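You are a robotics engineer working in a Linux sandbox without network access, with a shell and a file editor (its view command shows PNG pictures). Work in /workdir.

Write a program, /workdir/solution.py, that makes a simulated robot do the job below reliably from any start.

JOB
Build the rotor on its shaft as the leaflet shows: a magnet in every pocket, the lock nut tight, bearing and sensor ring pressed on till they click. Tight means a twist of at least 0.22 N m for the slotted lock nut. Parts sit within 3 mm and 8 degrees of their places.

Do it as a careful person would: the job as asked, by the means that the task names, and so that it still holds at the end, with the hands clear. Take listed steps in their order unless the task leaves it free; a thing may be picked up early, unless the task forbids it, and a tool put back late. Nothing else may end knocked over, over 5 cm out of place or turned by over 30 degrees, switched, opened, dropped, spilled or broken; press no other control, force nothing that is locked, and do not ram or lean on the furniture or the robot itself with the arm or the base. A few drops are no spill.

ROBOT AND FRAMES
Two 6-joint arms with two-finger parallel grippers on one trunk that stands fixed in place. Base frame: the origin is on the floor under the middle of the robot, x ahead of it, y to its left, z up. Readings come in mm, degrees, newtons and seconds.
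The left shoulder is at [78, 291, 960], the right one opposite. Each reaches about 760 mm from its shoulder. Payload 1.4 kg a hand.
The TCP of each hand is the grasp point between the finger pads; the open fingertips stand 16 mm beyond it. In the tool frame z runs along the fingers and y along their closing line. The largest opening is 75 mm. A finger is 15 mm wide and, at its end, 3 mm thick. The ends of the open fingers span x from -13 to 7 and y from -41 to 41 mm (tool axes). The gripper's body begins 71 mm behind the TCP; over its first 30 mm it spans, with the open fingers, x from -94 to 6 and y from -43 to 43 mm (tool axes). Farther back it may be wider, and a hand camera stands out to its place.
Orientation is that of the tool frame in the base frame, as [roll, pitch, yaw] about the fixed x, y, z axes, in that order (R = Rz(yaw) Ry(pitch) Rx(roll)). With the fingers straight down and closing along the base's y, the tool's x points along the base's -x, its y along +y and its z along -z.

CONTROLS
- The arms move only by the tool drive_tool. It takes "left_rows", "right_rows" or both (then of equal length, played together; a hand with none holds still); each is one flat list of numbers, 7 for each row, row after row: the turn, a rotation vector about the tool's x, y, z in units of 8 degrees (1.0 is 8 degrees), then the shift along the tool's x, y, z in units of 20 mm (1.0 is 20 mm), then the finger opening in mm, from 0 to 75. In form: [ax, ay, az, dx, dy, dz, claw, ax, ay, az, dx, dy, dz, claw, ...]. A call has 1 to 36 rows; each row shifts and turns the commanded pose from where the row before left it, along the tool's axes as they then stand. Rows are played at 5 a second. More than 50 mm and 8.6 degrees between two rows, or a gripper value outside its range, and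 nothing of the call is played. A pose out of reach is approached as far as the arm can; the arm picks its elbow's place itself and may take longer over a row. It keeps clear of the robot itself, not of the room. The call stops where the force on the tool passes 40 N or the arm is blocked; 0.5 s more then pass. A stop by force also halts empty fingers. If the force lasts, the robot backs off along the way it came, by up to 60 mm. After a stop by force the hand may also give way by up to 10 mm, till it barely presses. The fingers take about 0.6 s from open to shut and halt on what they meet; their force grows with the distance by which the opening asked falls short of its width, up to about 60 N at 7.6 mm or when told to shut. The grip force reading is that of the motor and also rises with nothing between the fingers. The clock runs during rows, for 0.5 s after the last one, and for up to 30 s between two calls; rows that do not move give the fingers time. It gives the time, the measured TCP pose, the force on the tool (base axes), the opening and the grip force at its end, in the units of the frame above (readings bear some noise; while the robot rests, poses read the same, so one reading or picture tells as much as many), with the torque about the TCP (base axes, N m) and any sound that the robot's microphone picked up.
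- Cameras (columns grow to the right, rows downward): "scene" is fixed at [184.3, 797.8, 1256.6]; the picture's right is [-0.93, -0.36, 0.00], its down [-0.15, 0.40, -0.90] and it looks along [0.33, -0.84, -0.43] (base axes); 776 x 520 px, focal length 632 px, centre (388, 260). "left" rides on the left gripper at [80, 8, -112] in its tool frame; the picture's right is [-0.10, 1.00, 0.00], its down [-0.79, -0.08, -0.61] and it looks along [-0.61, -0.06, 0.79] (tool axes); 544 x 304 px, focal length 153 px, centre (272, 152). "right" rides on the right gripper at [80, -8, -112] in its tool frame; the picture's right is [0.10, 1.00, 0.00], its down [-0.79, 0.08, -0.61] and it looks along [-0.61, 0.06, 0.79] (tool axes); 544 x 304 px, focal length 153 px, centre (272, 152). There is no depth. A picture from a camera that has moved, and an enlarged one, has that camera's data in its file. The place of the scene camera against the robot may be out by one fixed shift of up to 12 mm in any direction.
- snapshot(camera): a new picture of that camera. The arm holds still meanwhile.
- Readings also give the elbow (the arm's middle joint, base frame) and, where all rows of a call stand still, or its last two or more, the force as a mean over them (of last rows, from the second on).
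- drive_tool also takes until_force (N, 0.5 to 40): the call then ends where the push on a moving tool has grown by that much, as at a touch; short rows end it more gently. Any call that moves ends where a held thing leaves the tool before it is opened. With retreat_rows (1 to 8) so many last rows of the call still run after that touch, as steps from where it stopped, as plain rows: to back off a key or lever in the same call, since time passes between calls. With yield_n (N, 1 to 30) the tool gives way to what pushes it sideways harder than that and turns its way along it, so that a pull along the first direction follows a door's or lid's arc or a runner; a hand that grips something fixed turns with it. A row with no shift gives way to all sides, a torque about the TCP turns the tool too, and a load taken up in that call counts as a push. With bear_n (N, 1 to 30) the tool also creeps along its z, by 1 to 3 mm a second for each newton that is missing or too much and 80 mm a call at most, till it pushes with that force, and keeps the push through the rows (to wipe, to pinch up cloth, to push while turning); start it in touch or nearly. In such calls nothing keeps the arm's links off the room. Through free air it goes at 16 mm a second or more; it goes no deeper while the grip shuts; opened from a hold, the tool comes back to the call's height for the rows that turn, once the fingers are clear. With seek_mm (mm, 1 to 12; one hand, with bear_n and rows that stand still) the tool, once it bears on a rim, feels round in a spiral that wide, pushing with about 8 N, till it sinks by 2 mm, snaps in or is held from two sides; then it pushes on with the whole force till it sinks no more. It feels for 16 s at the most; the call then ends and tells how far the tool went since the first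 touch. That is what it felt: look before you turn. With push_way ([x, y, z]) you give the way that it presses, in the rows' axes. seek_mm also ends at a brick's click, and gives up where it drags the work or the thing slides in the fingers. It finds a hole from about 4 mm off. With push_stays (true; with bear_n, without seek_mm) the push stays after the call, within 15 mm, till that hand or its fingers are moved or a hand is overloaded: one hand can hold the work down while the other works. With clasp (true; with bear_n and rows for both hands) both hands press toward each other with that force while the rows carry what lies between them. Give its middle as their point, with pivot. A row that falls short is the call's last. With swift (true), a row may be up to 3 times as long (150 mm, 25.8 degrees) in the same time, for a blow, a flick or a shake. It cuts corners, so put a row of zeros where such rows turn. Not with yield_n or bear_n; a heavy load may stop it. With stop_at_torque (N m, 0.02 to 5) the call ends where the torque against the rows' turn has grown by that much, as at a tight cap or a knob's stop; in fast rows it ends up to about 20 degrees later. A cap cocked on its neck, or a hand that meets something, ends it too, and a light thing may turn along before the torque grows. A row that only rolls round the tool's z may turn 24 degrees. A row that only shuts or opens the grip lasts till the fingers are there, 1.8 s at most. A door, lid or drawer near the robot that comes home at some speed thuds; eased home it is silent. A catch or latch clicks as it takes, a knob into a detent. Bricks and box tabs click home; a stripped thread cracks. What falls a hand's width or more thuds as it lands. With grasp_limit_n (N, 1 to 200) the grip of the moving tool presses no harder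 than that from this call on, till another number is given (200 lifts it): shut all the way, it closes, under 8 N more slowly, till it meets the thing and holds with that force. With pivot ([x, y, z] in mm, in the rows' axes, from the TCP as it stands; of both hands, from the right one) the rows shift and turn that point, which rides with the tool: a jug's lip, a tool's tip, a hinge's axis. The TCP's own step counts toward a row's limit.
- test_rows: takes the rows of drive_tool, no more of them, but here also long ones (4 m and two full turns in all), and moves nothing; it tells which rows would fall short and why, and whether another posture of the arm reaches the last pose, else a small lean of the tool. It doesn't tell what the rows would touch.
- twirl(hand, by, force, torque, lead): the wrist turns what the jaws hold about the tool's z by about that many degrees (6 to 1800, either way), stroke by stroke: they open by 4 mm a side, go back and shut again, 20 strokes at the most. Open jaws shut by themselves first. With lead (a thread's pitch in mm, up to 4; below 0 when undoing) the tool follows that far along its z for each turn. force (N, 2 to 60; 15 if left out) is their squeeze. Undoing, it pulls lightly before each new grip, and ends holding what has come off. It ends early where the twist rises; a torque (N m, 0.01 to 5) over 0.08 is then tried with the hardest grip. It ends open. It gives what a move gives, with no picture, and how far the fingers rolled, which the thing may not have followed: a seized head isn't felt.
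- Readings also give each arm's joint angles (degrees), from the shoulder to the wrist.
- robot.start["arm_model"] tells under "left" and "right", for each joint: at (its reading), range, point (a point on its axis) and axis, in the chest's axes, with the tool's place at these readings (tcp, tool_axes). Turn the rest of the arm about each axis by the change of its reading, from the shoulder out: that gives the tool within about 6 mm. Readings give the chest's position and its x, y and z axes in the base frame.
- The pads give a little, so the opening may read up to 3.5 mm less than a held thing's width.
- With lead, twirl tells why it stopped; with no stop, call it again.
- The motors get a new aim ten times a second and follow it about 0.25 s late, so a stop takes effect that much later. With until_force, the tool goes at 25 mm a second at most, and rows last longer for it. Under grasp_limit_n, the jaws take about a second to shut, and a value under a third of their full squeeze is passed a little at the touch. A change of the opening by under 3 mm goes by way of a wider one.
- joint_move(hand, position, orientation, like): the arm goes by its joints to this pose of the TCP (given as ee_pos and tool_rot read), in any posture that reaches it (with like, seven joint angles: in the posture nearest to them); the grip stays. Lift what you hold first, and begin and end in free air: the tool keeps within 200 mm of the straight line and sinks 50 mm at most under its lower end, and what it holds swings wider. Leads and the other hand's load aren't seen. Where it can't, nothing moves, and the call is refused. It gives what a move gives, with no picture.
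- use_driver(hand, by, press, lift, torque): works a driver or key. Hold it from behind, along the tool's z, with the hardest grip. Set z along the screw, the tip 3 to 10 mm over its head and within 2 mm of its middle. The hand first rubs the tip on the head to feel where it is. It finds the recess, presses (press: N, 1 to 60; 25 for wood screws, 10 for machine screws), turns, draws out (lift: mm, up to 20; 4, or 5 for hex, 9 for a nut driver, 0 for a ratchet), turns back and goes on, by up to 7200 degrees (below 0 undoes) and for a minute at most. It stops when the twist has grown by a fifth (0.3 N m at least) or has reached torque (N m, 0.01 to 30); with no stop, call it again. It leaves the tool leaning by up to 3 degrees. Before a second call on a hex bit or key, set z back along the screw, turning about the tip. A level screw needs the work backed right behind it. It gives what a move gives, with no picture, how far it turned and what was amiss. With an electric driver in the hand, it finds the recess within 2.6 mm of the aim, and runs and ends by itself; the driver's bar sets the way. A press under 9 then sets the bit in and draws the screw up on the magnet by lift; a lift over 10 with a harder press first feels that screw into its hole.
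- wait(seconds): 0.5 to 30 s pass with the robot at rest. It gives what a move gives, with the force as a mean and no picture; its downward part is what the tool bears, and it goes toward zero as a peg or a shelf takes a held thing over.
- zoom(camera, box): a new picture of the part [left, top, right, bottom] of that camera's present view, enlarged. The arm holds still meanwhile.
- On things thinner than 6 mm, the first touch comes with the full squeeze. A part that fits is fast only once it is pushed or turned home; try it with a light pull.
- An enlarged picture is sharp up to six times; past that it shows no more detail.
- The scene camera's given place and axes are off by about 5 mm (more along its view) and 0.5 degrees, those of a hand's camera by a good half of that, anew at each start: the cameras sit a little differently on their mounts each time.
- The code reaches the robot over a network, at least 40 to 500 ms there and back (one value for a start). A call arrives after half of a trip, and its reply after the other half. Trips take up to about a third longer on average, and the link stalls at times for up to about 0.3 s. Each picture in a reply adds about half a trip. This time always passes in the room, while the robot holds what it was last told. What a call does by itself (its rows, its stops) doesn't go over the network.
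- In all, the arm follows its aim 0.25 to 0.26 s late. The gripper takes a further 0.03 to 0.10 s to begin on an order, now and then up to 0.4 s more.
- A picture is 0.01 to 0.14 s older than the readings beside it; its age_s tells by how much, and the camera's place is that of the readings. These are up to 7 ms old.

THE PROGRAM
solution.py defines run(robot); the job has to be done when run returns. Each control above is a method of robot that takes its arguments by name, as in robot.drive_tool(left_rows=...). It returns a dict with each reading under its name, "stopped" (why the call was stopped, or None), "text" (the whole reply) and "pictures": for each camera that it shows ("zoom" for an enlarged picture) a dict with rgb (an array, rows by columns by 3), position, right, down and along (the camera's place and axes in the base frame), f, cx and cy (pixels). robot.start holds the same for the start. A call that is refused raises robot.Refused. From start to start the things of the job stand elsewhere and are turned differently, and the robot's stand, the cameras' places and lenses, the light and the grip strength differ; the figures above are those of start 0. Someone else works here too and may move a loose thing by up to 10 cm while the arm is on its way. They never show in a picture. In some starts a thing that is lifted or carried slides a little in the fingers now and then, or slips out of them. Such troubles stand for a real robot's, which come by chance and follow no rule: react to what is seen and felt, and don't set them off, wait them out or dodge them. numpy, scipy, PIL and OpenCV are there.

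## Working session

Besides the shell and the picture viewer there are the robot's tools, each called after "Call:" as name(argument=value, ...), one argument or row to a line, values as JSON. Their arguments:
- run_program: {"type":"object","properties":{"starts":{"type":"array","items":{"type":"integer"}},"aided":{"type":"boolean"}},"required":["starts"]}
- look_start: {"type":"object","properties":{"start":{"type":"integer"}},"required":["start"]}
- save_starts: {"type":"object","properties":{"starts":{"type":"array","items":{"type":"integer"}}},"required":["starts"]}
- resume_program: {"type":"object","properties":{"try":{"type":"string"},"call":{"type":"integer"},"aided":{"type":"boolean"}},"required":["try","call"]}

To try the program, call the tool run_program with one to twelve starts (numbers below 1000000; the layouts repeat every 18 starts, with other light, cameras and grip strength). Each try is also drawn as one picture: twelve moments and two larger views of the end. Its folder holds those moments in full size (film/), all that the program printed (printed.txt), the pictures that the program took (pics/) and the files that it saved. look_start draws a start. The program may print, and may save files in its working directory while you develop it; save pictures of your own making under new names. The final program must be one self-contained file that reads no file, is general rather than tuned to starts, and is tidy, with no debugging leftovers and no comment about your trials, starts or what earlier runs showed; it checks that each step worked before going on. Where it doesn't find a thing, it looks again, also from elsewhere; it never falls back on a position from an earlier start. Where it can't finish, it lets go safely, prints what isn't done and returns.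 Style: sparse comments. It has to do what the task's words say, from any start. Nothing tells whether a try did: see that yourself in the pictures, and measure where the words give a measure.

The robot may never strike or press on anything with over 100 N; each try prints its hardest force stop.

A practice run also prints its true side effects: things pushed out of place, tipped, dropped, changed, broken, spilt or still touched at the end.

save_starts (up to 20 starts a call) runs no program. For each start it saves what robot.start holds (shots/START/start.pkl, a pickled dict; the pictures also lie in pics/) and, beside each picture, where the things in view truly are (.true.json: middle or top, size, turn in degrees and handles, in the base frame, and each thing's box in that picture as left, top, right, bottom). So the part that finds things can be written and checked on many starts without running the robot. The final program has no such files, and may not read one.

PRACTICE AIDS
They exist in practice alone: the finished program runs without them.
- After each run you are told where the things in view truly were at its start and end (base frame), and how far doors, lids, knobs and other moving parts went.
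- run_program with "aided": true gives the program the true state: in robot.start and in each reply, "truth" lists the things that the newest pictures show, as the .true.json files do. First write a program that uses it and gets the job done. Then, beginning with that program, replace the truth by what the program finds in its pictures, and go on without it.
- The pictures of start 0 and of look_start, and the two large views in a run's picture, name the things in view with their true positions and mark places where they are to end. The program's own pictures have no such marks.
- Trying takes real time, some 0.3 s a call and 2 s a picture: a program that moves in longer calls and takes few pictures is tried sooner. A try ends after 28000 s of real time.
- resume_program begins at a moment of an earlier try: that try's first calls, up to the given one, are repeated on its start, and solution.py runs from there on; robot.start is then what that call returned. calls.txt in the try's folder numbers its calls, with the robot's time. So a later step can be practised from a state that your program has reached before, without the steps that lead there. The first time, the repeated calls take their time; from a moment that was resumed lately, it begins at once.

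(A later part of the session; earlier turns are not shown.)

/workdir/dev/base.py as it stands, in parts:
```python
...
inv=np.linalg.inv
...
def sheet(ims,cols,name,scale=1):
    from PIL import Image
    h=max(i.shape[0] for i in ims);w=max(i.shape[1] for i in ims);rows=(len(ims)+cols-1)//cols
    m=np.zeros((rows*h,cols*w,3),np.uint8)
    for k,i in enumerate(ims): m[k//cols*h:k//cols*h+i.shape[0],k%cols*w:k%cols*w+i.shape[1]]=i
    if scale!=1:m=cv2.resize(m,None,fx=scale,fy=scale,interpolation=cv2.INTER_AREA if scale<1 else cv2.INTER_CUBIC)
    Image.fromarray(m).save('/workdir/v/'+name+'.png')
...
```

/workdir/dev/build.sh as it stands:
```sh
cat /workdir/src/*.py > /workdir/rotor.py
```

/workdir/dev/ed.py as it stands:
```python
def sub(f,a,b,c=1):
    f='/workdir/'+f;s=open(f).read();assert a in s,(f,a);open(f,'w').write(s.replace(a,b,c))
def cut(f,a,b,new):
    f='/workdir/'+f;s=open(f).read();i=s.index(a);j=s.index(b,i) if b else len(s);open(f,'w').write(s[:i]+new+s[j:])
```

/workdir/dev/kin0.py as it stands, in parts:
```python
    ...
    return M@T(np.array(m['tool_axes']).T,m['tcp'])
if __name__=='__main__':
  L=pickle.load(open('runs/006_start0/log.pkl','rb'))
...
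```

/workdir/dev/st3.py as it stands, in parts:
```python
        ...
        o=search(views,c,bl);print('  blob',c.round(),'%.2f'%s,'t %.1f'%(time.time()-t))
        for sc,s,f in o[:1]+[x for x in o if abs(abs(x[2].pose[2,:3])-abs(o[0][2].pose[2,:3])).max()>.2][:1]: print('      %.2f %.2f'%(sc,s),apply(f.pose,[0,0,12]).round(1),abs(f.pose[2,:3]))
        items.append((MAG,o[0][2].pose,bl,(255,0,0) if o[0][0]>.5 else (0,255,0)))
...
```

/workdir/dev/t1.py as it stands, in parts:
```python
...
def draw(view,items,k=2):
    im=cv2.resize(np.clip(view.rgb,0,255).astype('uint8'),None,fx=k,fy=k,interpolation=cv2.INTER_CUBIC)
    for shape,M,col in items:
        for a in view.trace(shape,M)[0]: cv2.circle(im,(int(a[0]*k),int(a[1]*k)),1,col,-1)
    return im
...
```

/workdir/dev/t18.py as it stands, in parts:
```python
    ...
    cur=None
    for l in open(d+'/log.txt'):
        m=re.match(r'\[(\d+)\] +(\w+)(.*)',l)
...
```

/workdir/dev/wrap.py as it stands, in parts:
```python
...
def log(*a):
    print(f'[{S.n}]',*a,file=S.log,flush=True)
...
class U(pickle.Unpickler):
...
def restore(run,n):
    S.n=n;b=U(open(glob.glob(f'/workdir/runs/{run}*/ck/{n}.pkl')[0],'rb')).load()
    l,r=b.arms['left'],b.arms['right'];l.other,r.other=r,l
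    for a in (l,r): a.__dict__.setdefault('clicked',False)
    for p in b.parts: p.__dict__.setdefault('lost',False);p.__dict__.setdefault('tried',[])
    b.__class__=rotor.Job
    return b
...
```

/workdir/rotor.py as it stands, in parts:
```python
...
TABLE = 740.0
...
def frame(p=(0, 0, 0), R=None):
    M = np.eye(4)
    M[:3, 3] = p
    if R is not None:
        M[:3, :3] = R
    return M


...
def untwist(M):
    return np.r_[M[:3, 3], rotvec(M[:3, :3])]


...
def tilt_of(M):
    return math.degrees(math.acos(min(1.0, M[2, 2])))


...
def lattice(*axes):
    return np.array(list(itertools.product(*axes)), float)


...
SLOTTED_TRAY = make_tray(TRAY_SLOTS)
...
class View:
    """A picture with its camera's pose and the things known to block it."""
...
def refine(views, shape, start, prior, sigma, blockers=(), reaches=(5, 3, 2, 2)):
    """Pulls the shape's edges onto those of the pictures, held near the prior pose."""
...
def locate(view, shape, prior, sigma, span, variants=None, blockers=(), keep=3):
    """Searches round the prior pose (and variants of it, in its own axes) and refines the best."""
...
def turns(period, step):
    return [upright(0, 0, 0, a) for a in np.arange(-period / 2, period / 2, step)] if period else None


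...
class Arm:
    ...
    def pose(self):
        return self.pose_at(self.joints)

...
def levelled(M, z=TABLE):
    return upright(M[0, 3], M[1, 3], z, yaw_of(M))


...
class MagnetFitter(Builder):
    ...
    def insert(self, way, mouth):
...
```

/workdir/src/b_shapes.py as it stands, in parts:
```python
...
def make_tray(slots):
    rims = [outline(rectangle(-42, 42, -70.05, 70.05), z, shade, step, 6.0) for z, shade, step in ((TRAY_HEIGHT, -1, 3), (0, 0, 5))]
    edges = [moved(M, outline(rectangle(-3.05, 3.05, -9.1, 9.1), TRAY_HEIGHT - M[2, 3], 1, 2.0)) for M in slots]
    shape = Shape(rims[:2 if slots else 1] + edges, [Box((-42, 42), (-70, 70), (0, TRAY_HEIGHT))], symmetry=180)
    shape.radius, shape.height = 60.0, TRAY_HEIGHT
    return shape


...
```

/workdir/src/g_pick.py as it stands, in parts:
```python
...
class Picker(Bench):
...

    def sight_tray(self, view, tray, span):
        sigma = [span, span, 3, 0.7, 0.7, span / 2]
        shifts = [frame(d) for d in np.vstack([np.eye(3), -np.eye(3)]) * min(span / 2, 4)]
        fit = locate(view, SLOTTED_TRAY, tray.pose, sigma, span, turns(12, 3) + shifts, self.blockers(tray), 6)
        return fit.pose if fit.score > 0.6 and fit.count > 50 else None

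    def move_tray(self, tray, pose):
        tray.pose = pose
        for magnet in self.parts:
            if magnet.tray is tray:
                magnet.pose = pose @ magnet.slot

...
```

View /workdir/v/a.png

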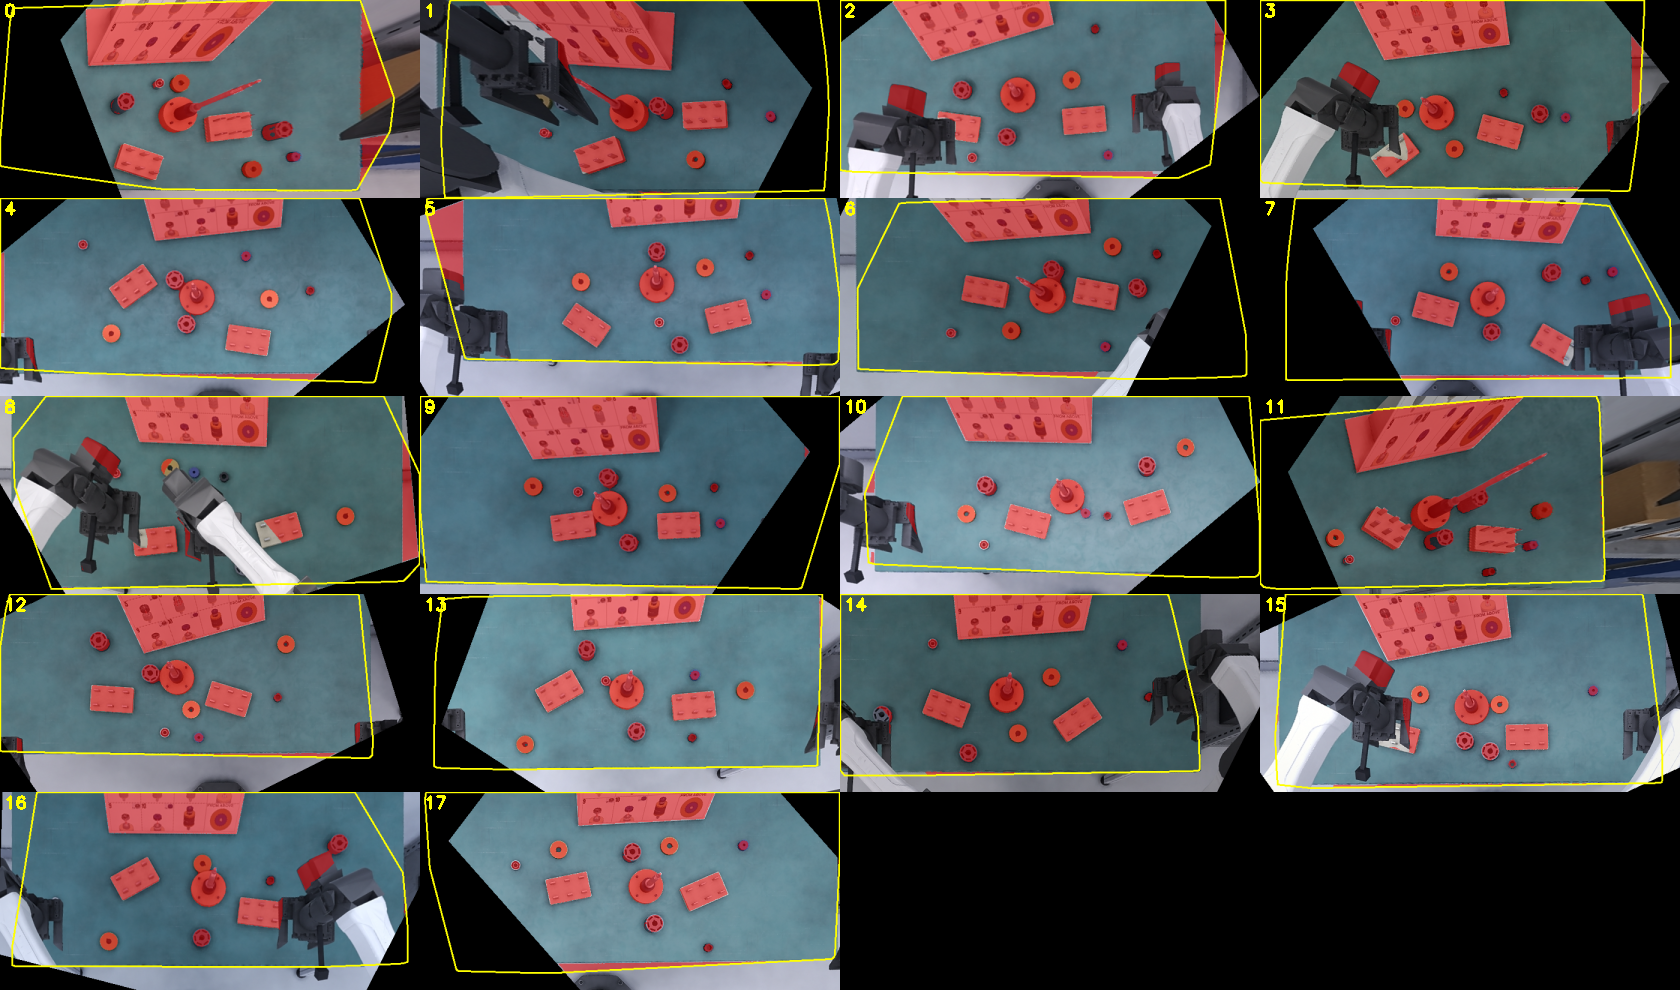

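```bash
cd /workdir/dev; cat > refit.py <<'E'
from wrap import *
from rotor import *
def load(run,f):
    d=glob.glob(f'/workdir/runs/{run}*')[0]
    lens,cam,vb,shape,prior,sigma,span,variants,blockers,keep,fit=U(open(f,'rb')).load()
    im=cv2.imread(d+'/fit/'+os.path.basename(f).split('_')[0]+'.jpg');i=im.astype(int)
    m=cv2.dilate((((i[...,2]-i[...,1]>35)&(abs(i[...,1]-i[...,0])<22))|((i[...,1]-i[...,0]>70)&(abs(i[...,2]-i[...,1])<25))).astype('uint8'),np.ones((3,3),'uint8'))
    im=cv2.resize(cv2.inpaint(im,m,2,cv2.INPAINT_TELEA),None,fx=.5,fy=.5,interpolation=cv2.INTER_AREA)[...,::-1]
    v=View(dict(lens,rgb=im),cam);v.blockers=vb
    return v,shape,prior,sigma,span,variants,blockers,keep,fit
def fits(run,name):
    d=glob.glob(f'/workdir/runs/{run}*')[0]
    for n in sorted({int(l[1:l.index(']')]) for l in open(d+'/log.txt') if 'fit '+name in l}):
        for f in sorted(glob.glob(f'{d}/fit/{n}_*.pkl'))[:1]: yield n,f
if __name__=='__main__':
  for run in sys.argv[1:]:
    for n,f in list(fits(run,'SLOTTED'))[:14]:
        v,shape,prior,sigma,span,variants,blockers,keep,old=load(run,f);t=time.time()
        shifts=[frame(d) for d in np.vstack([np.eye(3),-np.eye(3)])*min(span/2,4)]
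        fit=locate(v,SLOTTED_TRAY,prior,sigma,span,turns(12,3)+shifts,blockers,6)
        print(run[-2:],n,'%.2f %.2f'%(old.score,fit.score),untwist(inv(old.pose)@fit.pose).round(1),'z %.1f tilt %.1f'%(fit.pose[2,3]-TABLE,tilt_of(fit.pose)),'%.1fs'%(time.time()-t))
E
python3 refit.py 044_start41 044_start44 044_start48
```

```text
41 151 0.73 0.81 [-0.1 -0.1 -0.  -0.1  0.   0. ] z 5.1 tilt 1.8 0.2s
41 251 0.91 0.78 [ 0.1  0.  -0.  -0.   0.   0. ] z -1.4 tilt 0.5 0.2s
41 281 0.68 0.73 [-0.1 -0.   0.  -0.  -0.   0. ] z 4.8 tilt 1.5 0.2s
41 335 0.90 0.82 [ 0.1 -0.  -0.1 -0.  -0.  -0. ] z -1.4 tilt 0.4 0.2s
41 360 0.92 0.93 [ 0. -0.  0. -0. -0. -0.] z -1.0 tilt 0.5 0.3s
41 394 0.86 0.86 [ 0.   0.2 -0.1  0.  -0.1 -0. ] z 4.4 tilt 0.8 0.3s
41 417 0.91 0.86 [-0.   0.1 -0.  -0.   0.   0. ] z 3.1 tilt 0.5 0.3s
41 473 0.94 0.30 [  1.5   5.9   8.2   0.3   0.4 -10.4] z 6.8 tilt 0.9 0.2s
41 482 0.96 0.11 [-14.7  -3.  -10.5  -0.    0.3  -6.8] z -12.3 tilt 0.8 0.2s
41 529 0.90 0.22 [-13.2  -3.3  -6.8  -2.4   0.1 -10.8] z -7.0 tilt 2.5 0.2s
41 538 0.87 0.36 [  2.8  -6.1   0.3   0.9   1.3 -11.8] z -0.5 tilt 2.2 0.2s
41 624 0.98 0.29 [ 11.7  -8.   -1.5  -0.1  -0.7 -10.1] z -2.8 tilt 0.3 0.2s
41 633 0.96 0.21 [ -3.7  11.6 -13.5   1.4   1.5 -10. ] z -15.3 tilt 2.4 0.2s
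41 680 0.93 0.22 [ -2.7  -7.    5.1  -1.7   0.8 -11.4] z 4.7 tilt 2.1 0.3s
44 131 0.96 0.93 [ 0.1  0.  -0.1  0.1 -0.1  0.1] z 1.1 tilt 0.3 0.2s
44 135 0.93 0.86 [ 0.2  0.  -0.1  0.1 -0.1  0.1] z 1.4 tilt 0.1 0.2s
44 165 0.96 0.94 [ 0.1 -0.  -0.1  0.  -0.   0. ] z 1.9 tilt 0.2 0.3s
44 170 0.94 0.87 [ 0.1 -0.  -0.   0.  -0.   0. ] z 1.2 tilt 0.3 0.3s
44 190 0.89 0.87 [ 0.1  0.  -0.  -0.  -0.   0. ] z 1.6 tilt 0.2 0.2s
44 213 0.91 0.91 [ 0.  -0.  -0.  -0.   0.1 -0. ] z 1.4 tilt 0.1 0.2s
44 240 0.91 0.84 [ 0.1  0.  -0.   0.  -0.   0. ] z 0.4 tilt 0.4 0.2s
44 244 0.86 0.77 [ 0.1  0.  -0.   0.  -0.  -0. ] z 0.3 tilt 0.3 0.3s
44 269 0.91 0.92 [ 0.1 -0.  -0.   0.  -0.1  0. ] z 1.0 tilt 0.2 0.2s
44 325 0.87 0.87 [ 0.  -0.1 -0.  -0.  -0.   0. ] z 1.1 tilt 0.3 0.2s
44 330 0.79 0.78 [ 0.  -0.1 -0.   0.   0.   0. ] z 0.6 tilt 0.3 0.2s
44 347 0.92 0.87 [ 0. -0.  0. -0. -0. -0.] z 0.4 tilt 0.5 0.3s
44 352 0.85 0.86 [ 0. -0.  0. -0. -0.  0.] z 0.2 tilt 0.7 0.3s
44 369 0.93 0.89 [ 0.1 -0.  -0.  -0.  -0.  -0. ] z 1.3 tilt 0.3 0.3s
48 141 0.95 0.92 [ 0.1  0.  -0.1  0.  -0.   0. ] z 1.1 tilt 0.4 0.2s
48 160 0.93 0.83 [ 0.1 -0.  -0.  -0.   0.  -0. ] z 1.2 tilt 0.3 0.2s
48 165 0.81 0.80 [ 0.1  0.  -0.  -0.  -0.  -0. ] z 1.7 tilt 0.4 0.2s
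48 192 0.94 0.92 [ 0.1  0.  -0.  -0.  -0.   0. ] z 3.0 tilt 0.3 0.2s
48 214 0.91 0.90 [ 0.  -0.2 -0.1 -0.   0.  -0. ] z 1.2 tilt 0.6 0.2s
48 235 0.94 0.94 [ 0.1  0.  -0.   0.  -0.   0. ] z 2.0 tilt 0.4 0.2s
48 242 0.93 0.80 [ 0.1  0.  -0.   0.  -0.   0. ] z 1.0 tilt 0.3 0.2s
48 269 0.95 0.96 [-0.   0.3 -0.2 -0.1  0.2  0. ] z 0.1 tilt 0.1 0.2s
48 291 0.91 0.90 [ 0.1  0.  -0.   0.  -0.   0. ] z 0.9 tilt 0.3 0.2s
48 418 0.94 0.86 [ 0.1  0.  -0.1  0.  -0.   0. ] z 3.1 tilt 0.4 0.2s
48 423 0.90 0.86 [ 0.  0.  0. -0.  0. -0.] z 1.9 tilt 0.3 0.2s
48 440 0.95 0.95 [ 0.   0.1 -0.   0.  -0.  -0. ] z 0.1 tilt 0.1 0.2s
48 445 0.92 0.89 [-0.   0.1  0.   0.   0.   0. ] z 0.7 tilt 0.2 0.2s
48 461 0.96 0.95 [ 0.   0.1 -0.1 -0.   0.   0. ] z 0.6 tilt 0.2 0.2s
```

```bash
cd /workdir/dev; cat > t20.py <<'E'
from refit import *
import base
ims=[]
for n,f in [x for x in fits('044_start41','SLOTTED') if x[0] in(151,281,394)]:
    v,shape,prior,sigma,span,variants,blockers,keep,old=load('044_start41',f)
    prior=levelled(prior);R=[]
    for d in lattice((-6,0,6),(-6,0,6),(-4,0,4)):
        fit=refine([v],SLOTTED_TRAY,prior@frame(d),prior,sigma,blockers,(7,5,3,2,2));R.append((fit.score,d,fit))
    R.sort(key=lambda r:-r[0]);print(n)
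    for s,d,fit in R[:5]: print('  %.2f'%s,d,untwist(inv(prior)@fit.pose).round(1))
    ims.append(draw(v,[(SLOTTED_TRAY,R[0][2].pose,blockers,(255,0,0))],1.5))
base.sheet(ims,2,'a')
E
python3 t20.py
```

```text
151
  0.82 [6. 0. 4.] [ 0.3  0.5  5.1  1.5  1.  -0.5]
  0.81 [0. 6. 4.] [ 0.4  6.   4.5  0.2  0.6 -0.7]
  0.80 [0. 0. 4.] [ 0.3  0.5  5.1  1.5  0.9 -0.5]
  0.79 [ 0. -6.  4.] [ 0.3  0.5  5.1  1.5  0.9 -0.5]
  0.71 [6. 6. 0.] [ 0.3  3.   4.9  0.9  0.6 -0.6]
281
  0.77 [0. 6. 4.] [1.5 6.1 4.1 0.2 0.7 0.6]
  0.77 [6. 6. 4.] [1.5 6.1 4.1 0.2 0.7 0.6]
  0.73 [6. 0. 4.] [1.7 0.7 4.8 1.4 0.2 0.2]
  0.73 [ 0.  6. -4.] [1.7 0.7 4.8 1.4 0.2 0.2]
  0.73 [0. 0. 4.] [1.7 0.7 4.8 1.4 0.2 0.2]
394
  0.86 [0. 6. 4.] [-1.1  7.3  4.4  0.4  0.6  0.5]
  0.60 [0. 0. 4.] [-1.1  4.   4.5  1.1  0.5  0.5]
  0.60 [0. 6. 0.] [-1.1  3.9  4.5  1.1  0.5  0.5]
  0.49 [ 0. -6.  4.] [-1.  -5.5  4.3  0.4  0.6  0.5]
  0.49 [0. 0. 0.] [-1.  -5.5  4.3  0.4  0.6  0.5]
```

View /workdir/v/a.png

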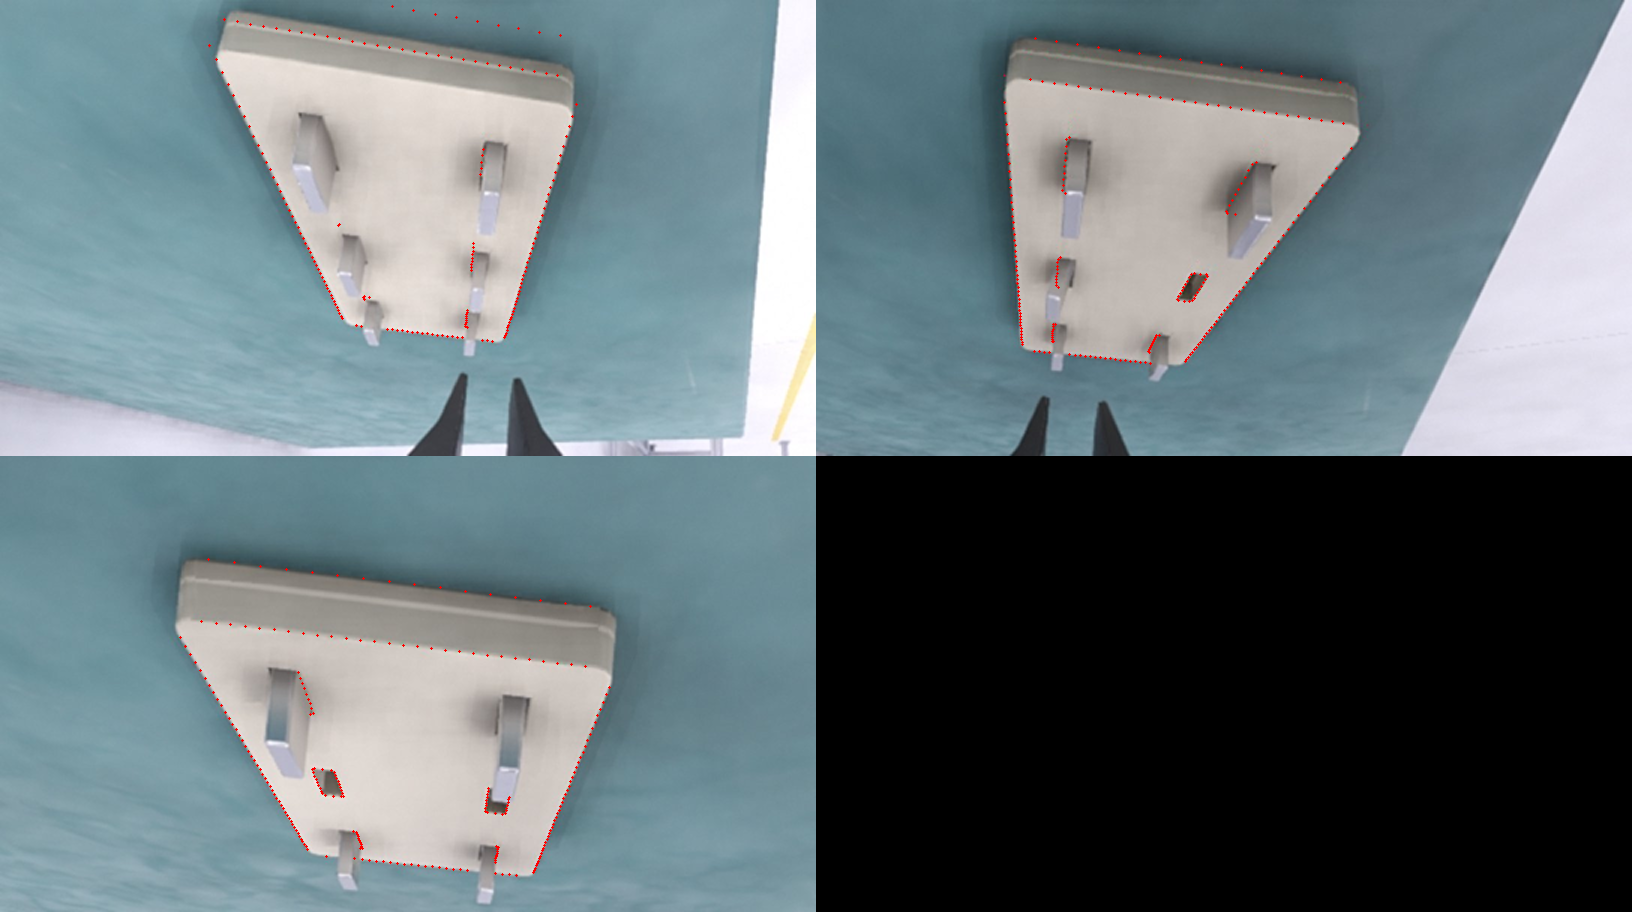

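```bash
cd /workdir; cat > /tmp/e4.py <<'E'
import sys;sys.path.insert(0,'/workdir/dev')
from ed import *
G='src/g_pick.py'
cut(G,'    def sight_tray(self','    def move_tray(','''    def sight_tray(self, view, tray, span):
        """A groove in the tray's sides looks like its rim, so the fit is tried again from poses round it."""
        sigma, blockers = [span, span, 3, 0.7, 0.7, span / 2], self.blockers(tray)
        first = locate(view, SLOTTED_TRAY, tray.pose, sigma, span, turns(12, 4) if span > 8 else None, blockers)
        fit = max((refine([view], SLOTTED_TRAY, first.pose @ frame(d), tray.pose, sigma, blockers, (7, 5, 3, 2, 2))
                   for d in lattice((-5, 0, 5), (-5, 0, 5), [0])), key=lambda f: f.score)
        return fit.pose if fit.score > 0.58 and fit.count > 50 else None

''')
sub('src/b_shapes.py','(0, 0, 5))]','(0, 0, 2.5))]')
E
python3 /tmp/e4.py; sh dev/build.sh; cd dev; cat > t20.py <<'E'
from refit import *
for run in('044_start41','044_start44','044_start48','044_start38'):
  o=[]
  for n,f in list(fits(run,'SLOTTED'))[:7 if '41' in run else 18]:
    v,shape,prior,sigma,span,variants,blockers,keep,old=load(run,f)
    first=locate(v,SLOTTED_TRAY,prior,sigma,span,variants,blockers)
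    R=sorted((refine([v],SLOTTED_TRAY,first.pose@frame(d),prior,sigma,blockers,(7,5,3,2,2)) for d in lattice((-5,0,5),(-5,0,5),[0])),key=lambda f:-f.score)
    other=[r.score for r in R if norm((r.pose-R[0].pose)[:3,3])>2]+[0]
    o.append('%d:%.2f>%.2f/%.2f(%.1f)'%(n,old.score,R[0].score,other[0],norm((R[0].pose-old.pose)[:3,3])))
  print(' '.join(o))
E
python3 t20.py
```

```text
151:0.73>0.81/0.78(5.7) 251:0.91>0.70/0.70(0.5) 281:0.68>0.76/0.69(5.6) 335:0.90>0.74/0.67(0.5) 360:0.92>0.93/0.62(0.0) 394:0.86>0.83/0.60(0.7) 417:0.91>0.82/0.60(0.4)
131:0.96>0.93/0.55(0.2) 135:0.93>0.81/0.66(0.4) 165:0.96>0.93/0.59(0.1) 170:0.94>0.83/0.53(0.2) 190:0.89>0.85/0.40(0.2) 213:0.91>0.91/0.00(0.0) 240:0.91>0.78/0.68(0.2) 244:0.86>0.69/0.66(0.5) 269:0.91>0.92/0.54(0.1) 325:0.87>0.86/0.58(0.2) 330:0.79>0.77/0.65(1.0) 347:0.92>0.85/0.72(0.2) 352:0.85>0.81/0.67(0.6) 369:0.93>0.84/0.61(0.2) 374:0.90>0.75/0.70(0.6) 401:0.91>0.96/0.00(0.1) 409:0.91>0.92/0.70(0.1) 429:0.89>0.92/0.59(0.3)
141:0.95>0.89/0.55(0.2) 160:0.93>0.73/0.69(0.5) 165:0.81>0.78/0.71(7.5) 192:0.94>0.91/0.52(0.1) 214:0.91>0.90/0.00(0.2) 235:0.94>0.94/0.42(0.1) 242:0.93>0.69/0.69(0.5) 269:0.95>0.96/0.00(0.3) 291:0.91>0.88/0.41(0.1) 418:0.94>0.79/0.71(0.4) 423:0.90>0.82/0.75(0.1) 440:0.95>0.95/0.71(0.1) 445:0.92>0.85/0.68(0.2) 461:0.96>0.95/0.00(0.1) 465:0.95>0.95/0.00(0.1) 481:0.91>0.82/0.59(0.2) 486:0.84>0.72/0.66(0.4) 503:0.93>0.95/0.59(0.0)
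135:0.94>0.83/0.53(0.3) 143:0.90>0.71/0.70(5.6) 163:0.92>0.84/0.58(0.3) 167:0.90>0.71/0.69(0.6) 198:0.93>0.93/0.40(0.3) 220:0.94>0.97/0.46(0.1) 243:0.87>0.84/0.00(0.5) 267:0.98>0.96/0.00(0.5) 316:0.94>0.85/0.62(0.3) 321:0.91>0.80/0.75(0.6) 343:0.92>0.93/0.64(0.1) 348:0.86>0.82/0.67(0.3) 367:0.96>0.95/0.77(0.2) 375:0.90>0.87/0.71(0.4) 391:0.95>0.94/0.42(0.1) 398:0.92>0.86/0.35(0.2) 423:0.96>0.96/0.58(0.1) 429:0.93>0.82/0.40(0.2)
```

```bash
cd /workdir && wc -l src/*.py && ls dev
```

```text
   168 src/a_geom.py
   251 src/b_shapes.py
   163 src/c_vision.py
   106 src/d_survey.py
   248 src/e_arm.py
   362 src/f_job.py
   283 src/g_pick.py
   110 src/h_build.py
   143 src/i_magnets.py
   131 src/j_nut.py
   316 src/k_fallen.py
    58 src/l_run.py
  2339 total
__pycache__
base.py
body.py
body2.py
build.sh
ed.py
ev.sh
f1.py
f2.py
fm.py
fm2.py
fr.py
full.py
fx0.py
fx008.npy
g1.py
g2.py
g3.py
g4.py
g5.py
g6.py
g7.py
g8.py
gfit.py
jt.py
kin0.py
last.sh
lay.py
lay0.pkl
pics.py
refit.py
rep.py
rep2.py
rotor_041.py
sh.py
src_c5a
st1.py
st2.py
st3.py
t1.pkl
t1.py
t10.py
t11.py
t12.py
t13.py
t14.py
t15.py
t16.py
t17.py
t18.py
t19.py
t2.py
t20.py
t3.py
t4.py
t5.py
t6.py
t7.py
t8.py
t9.py
tv.py
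tv2.py
wrap.py
```

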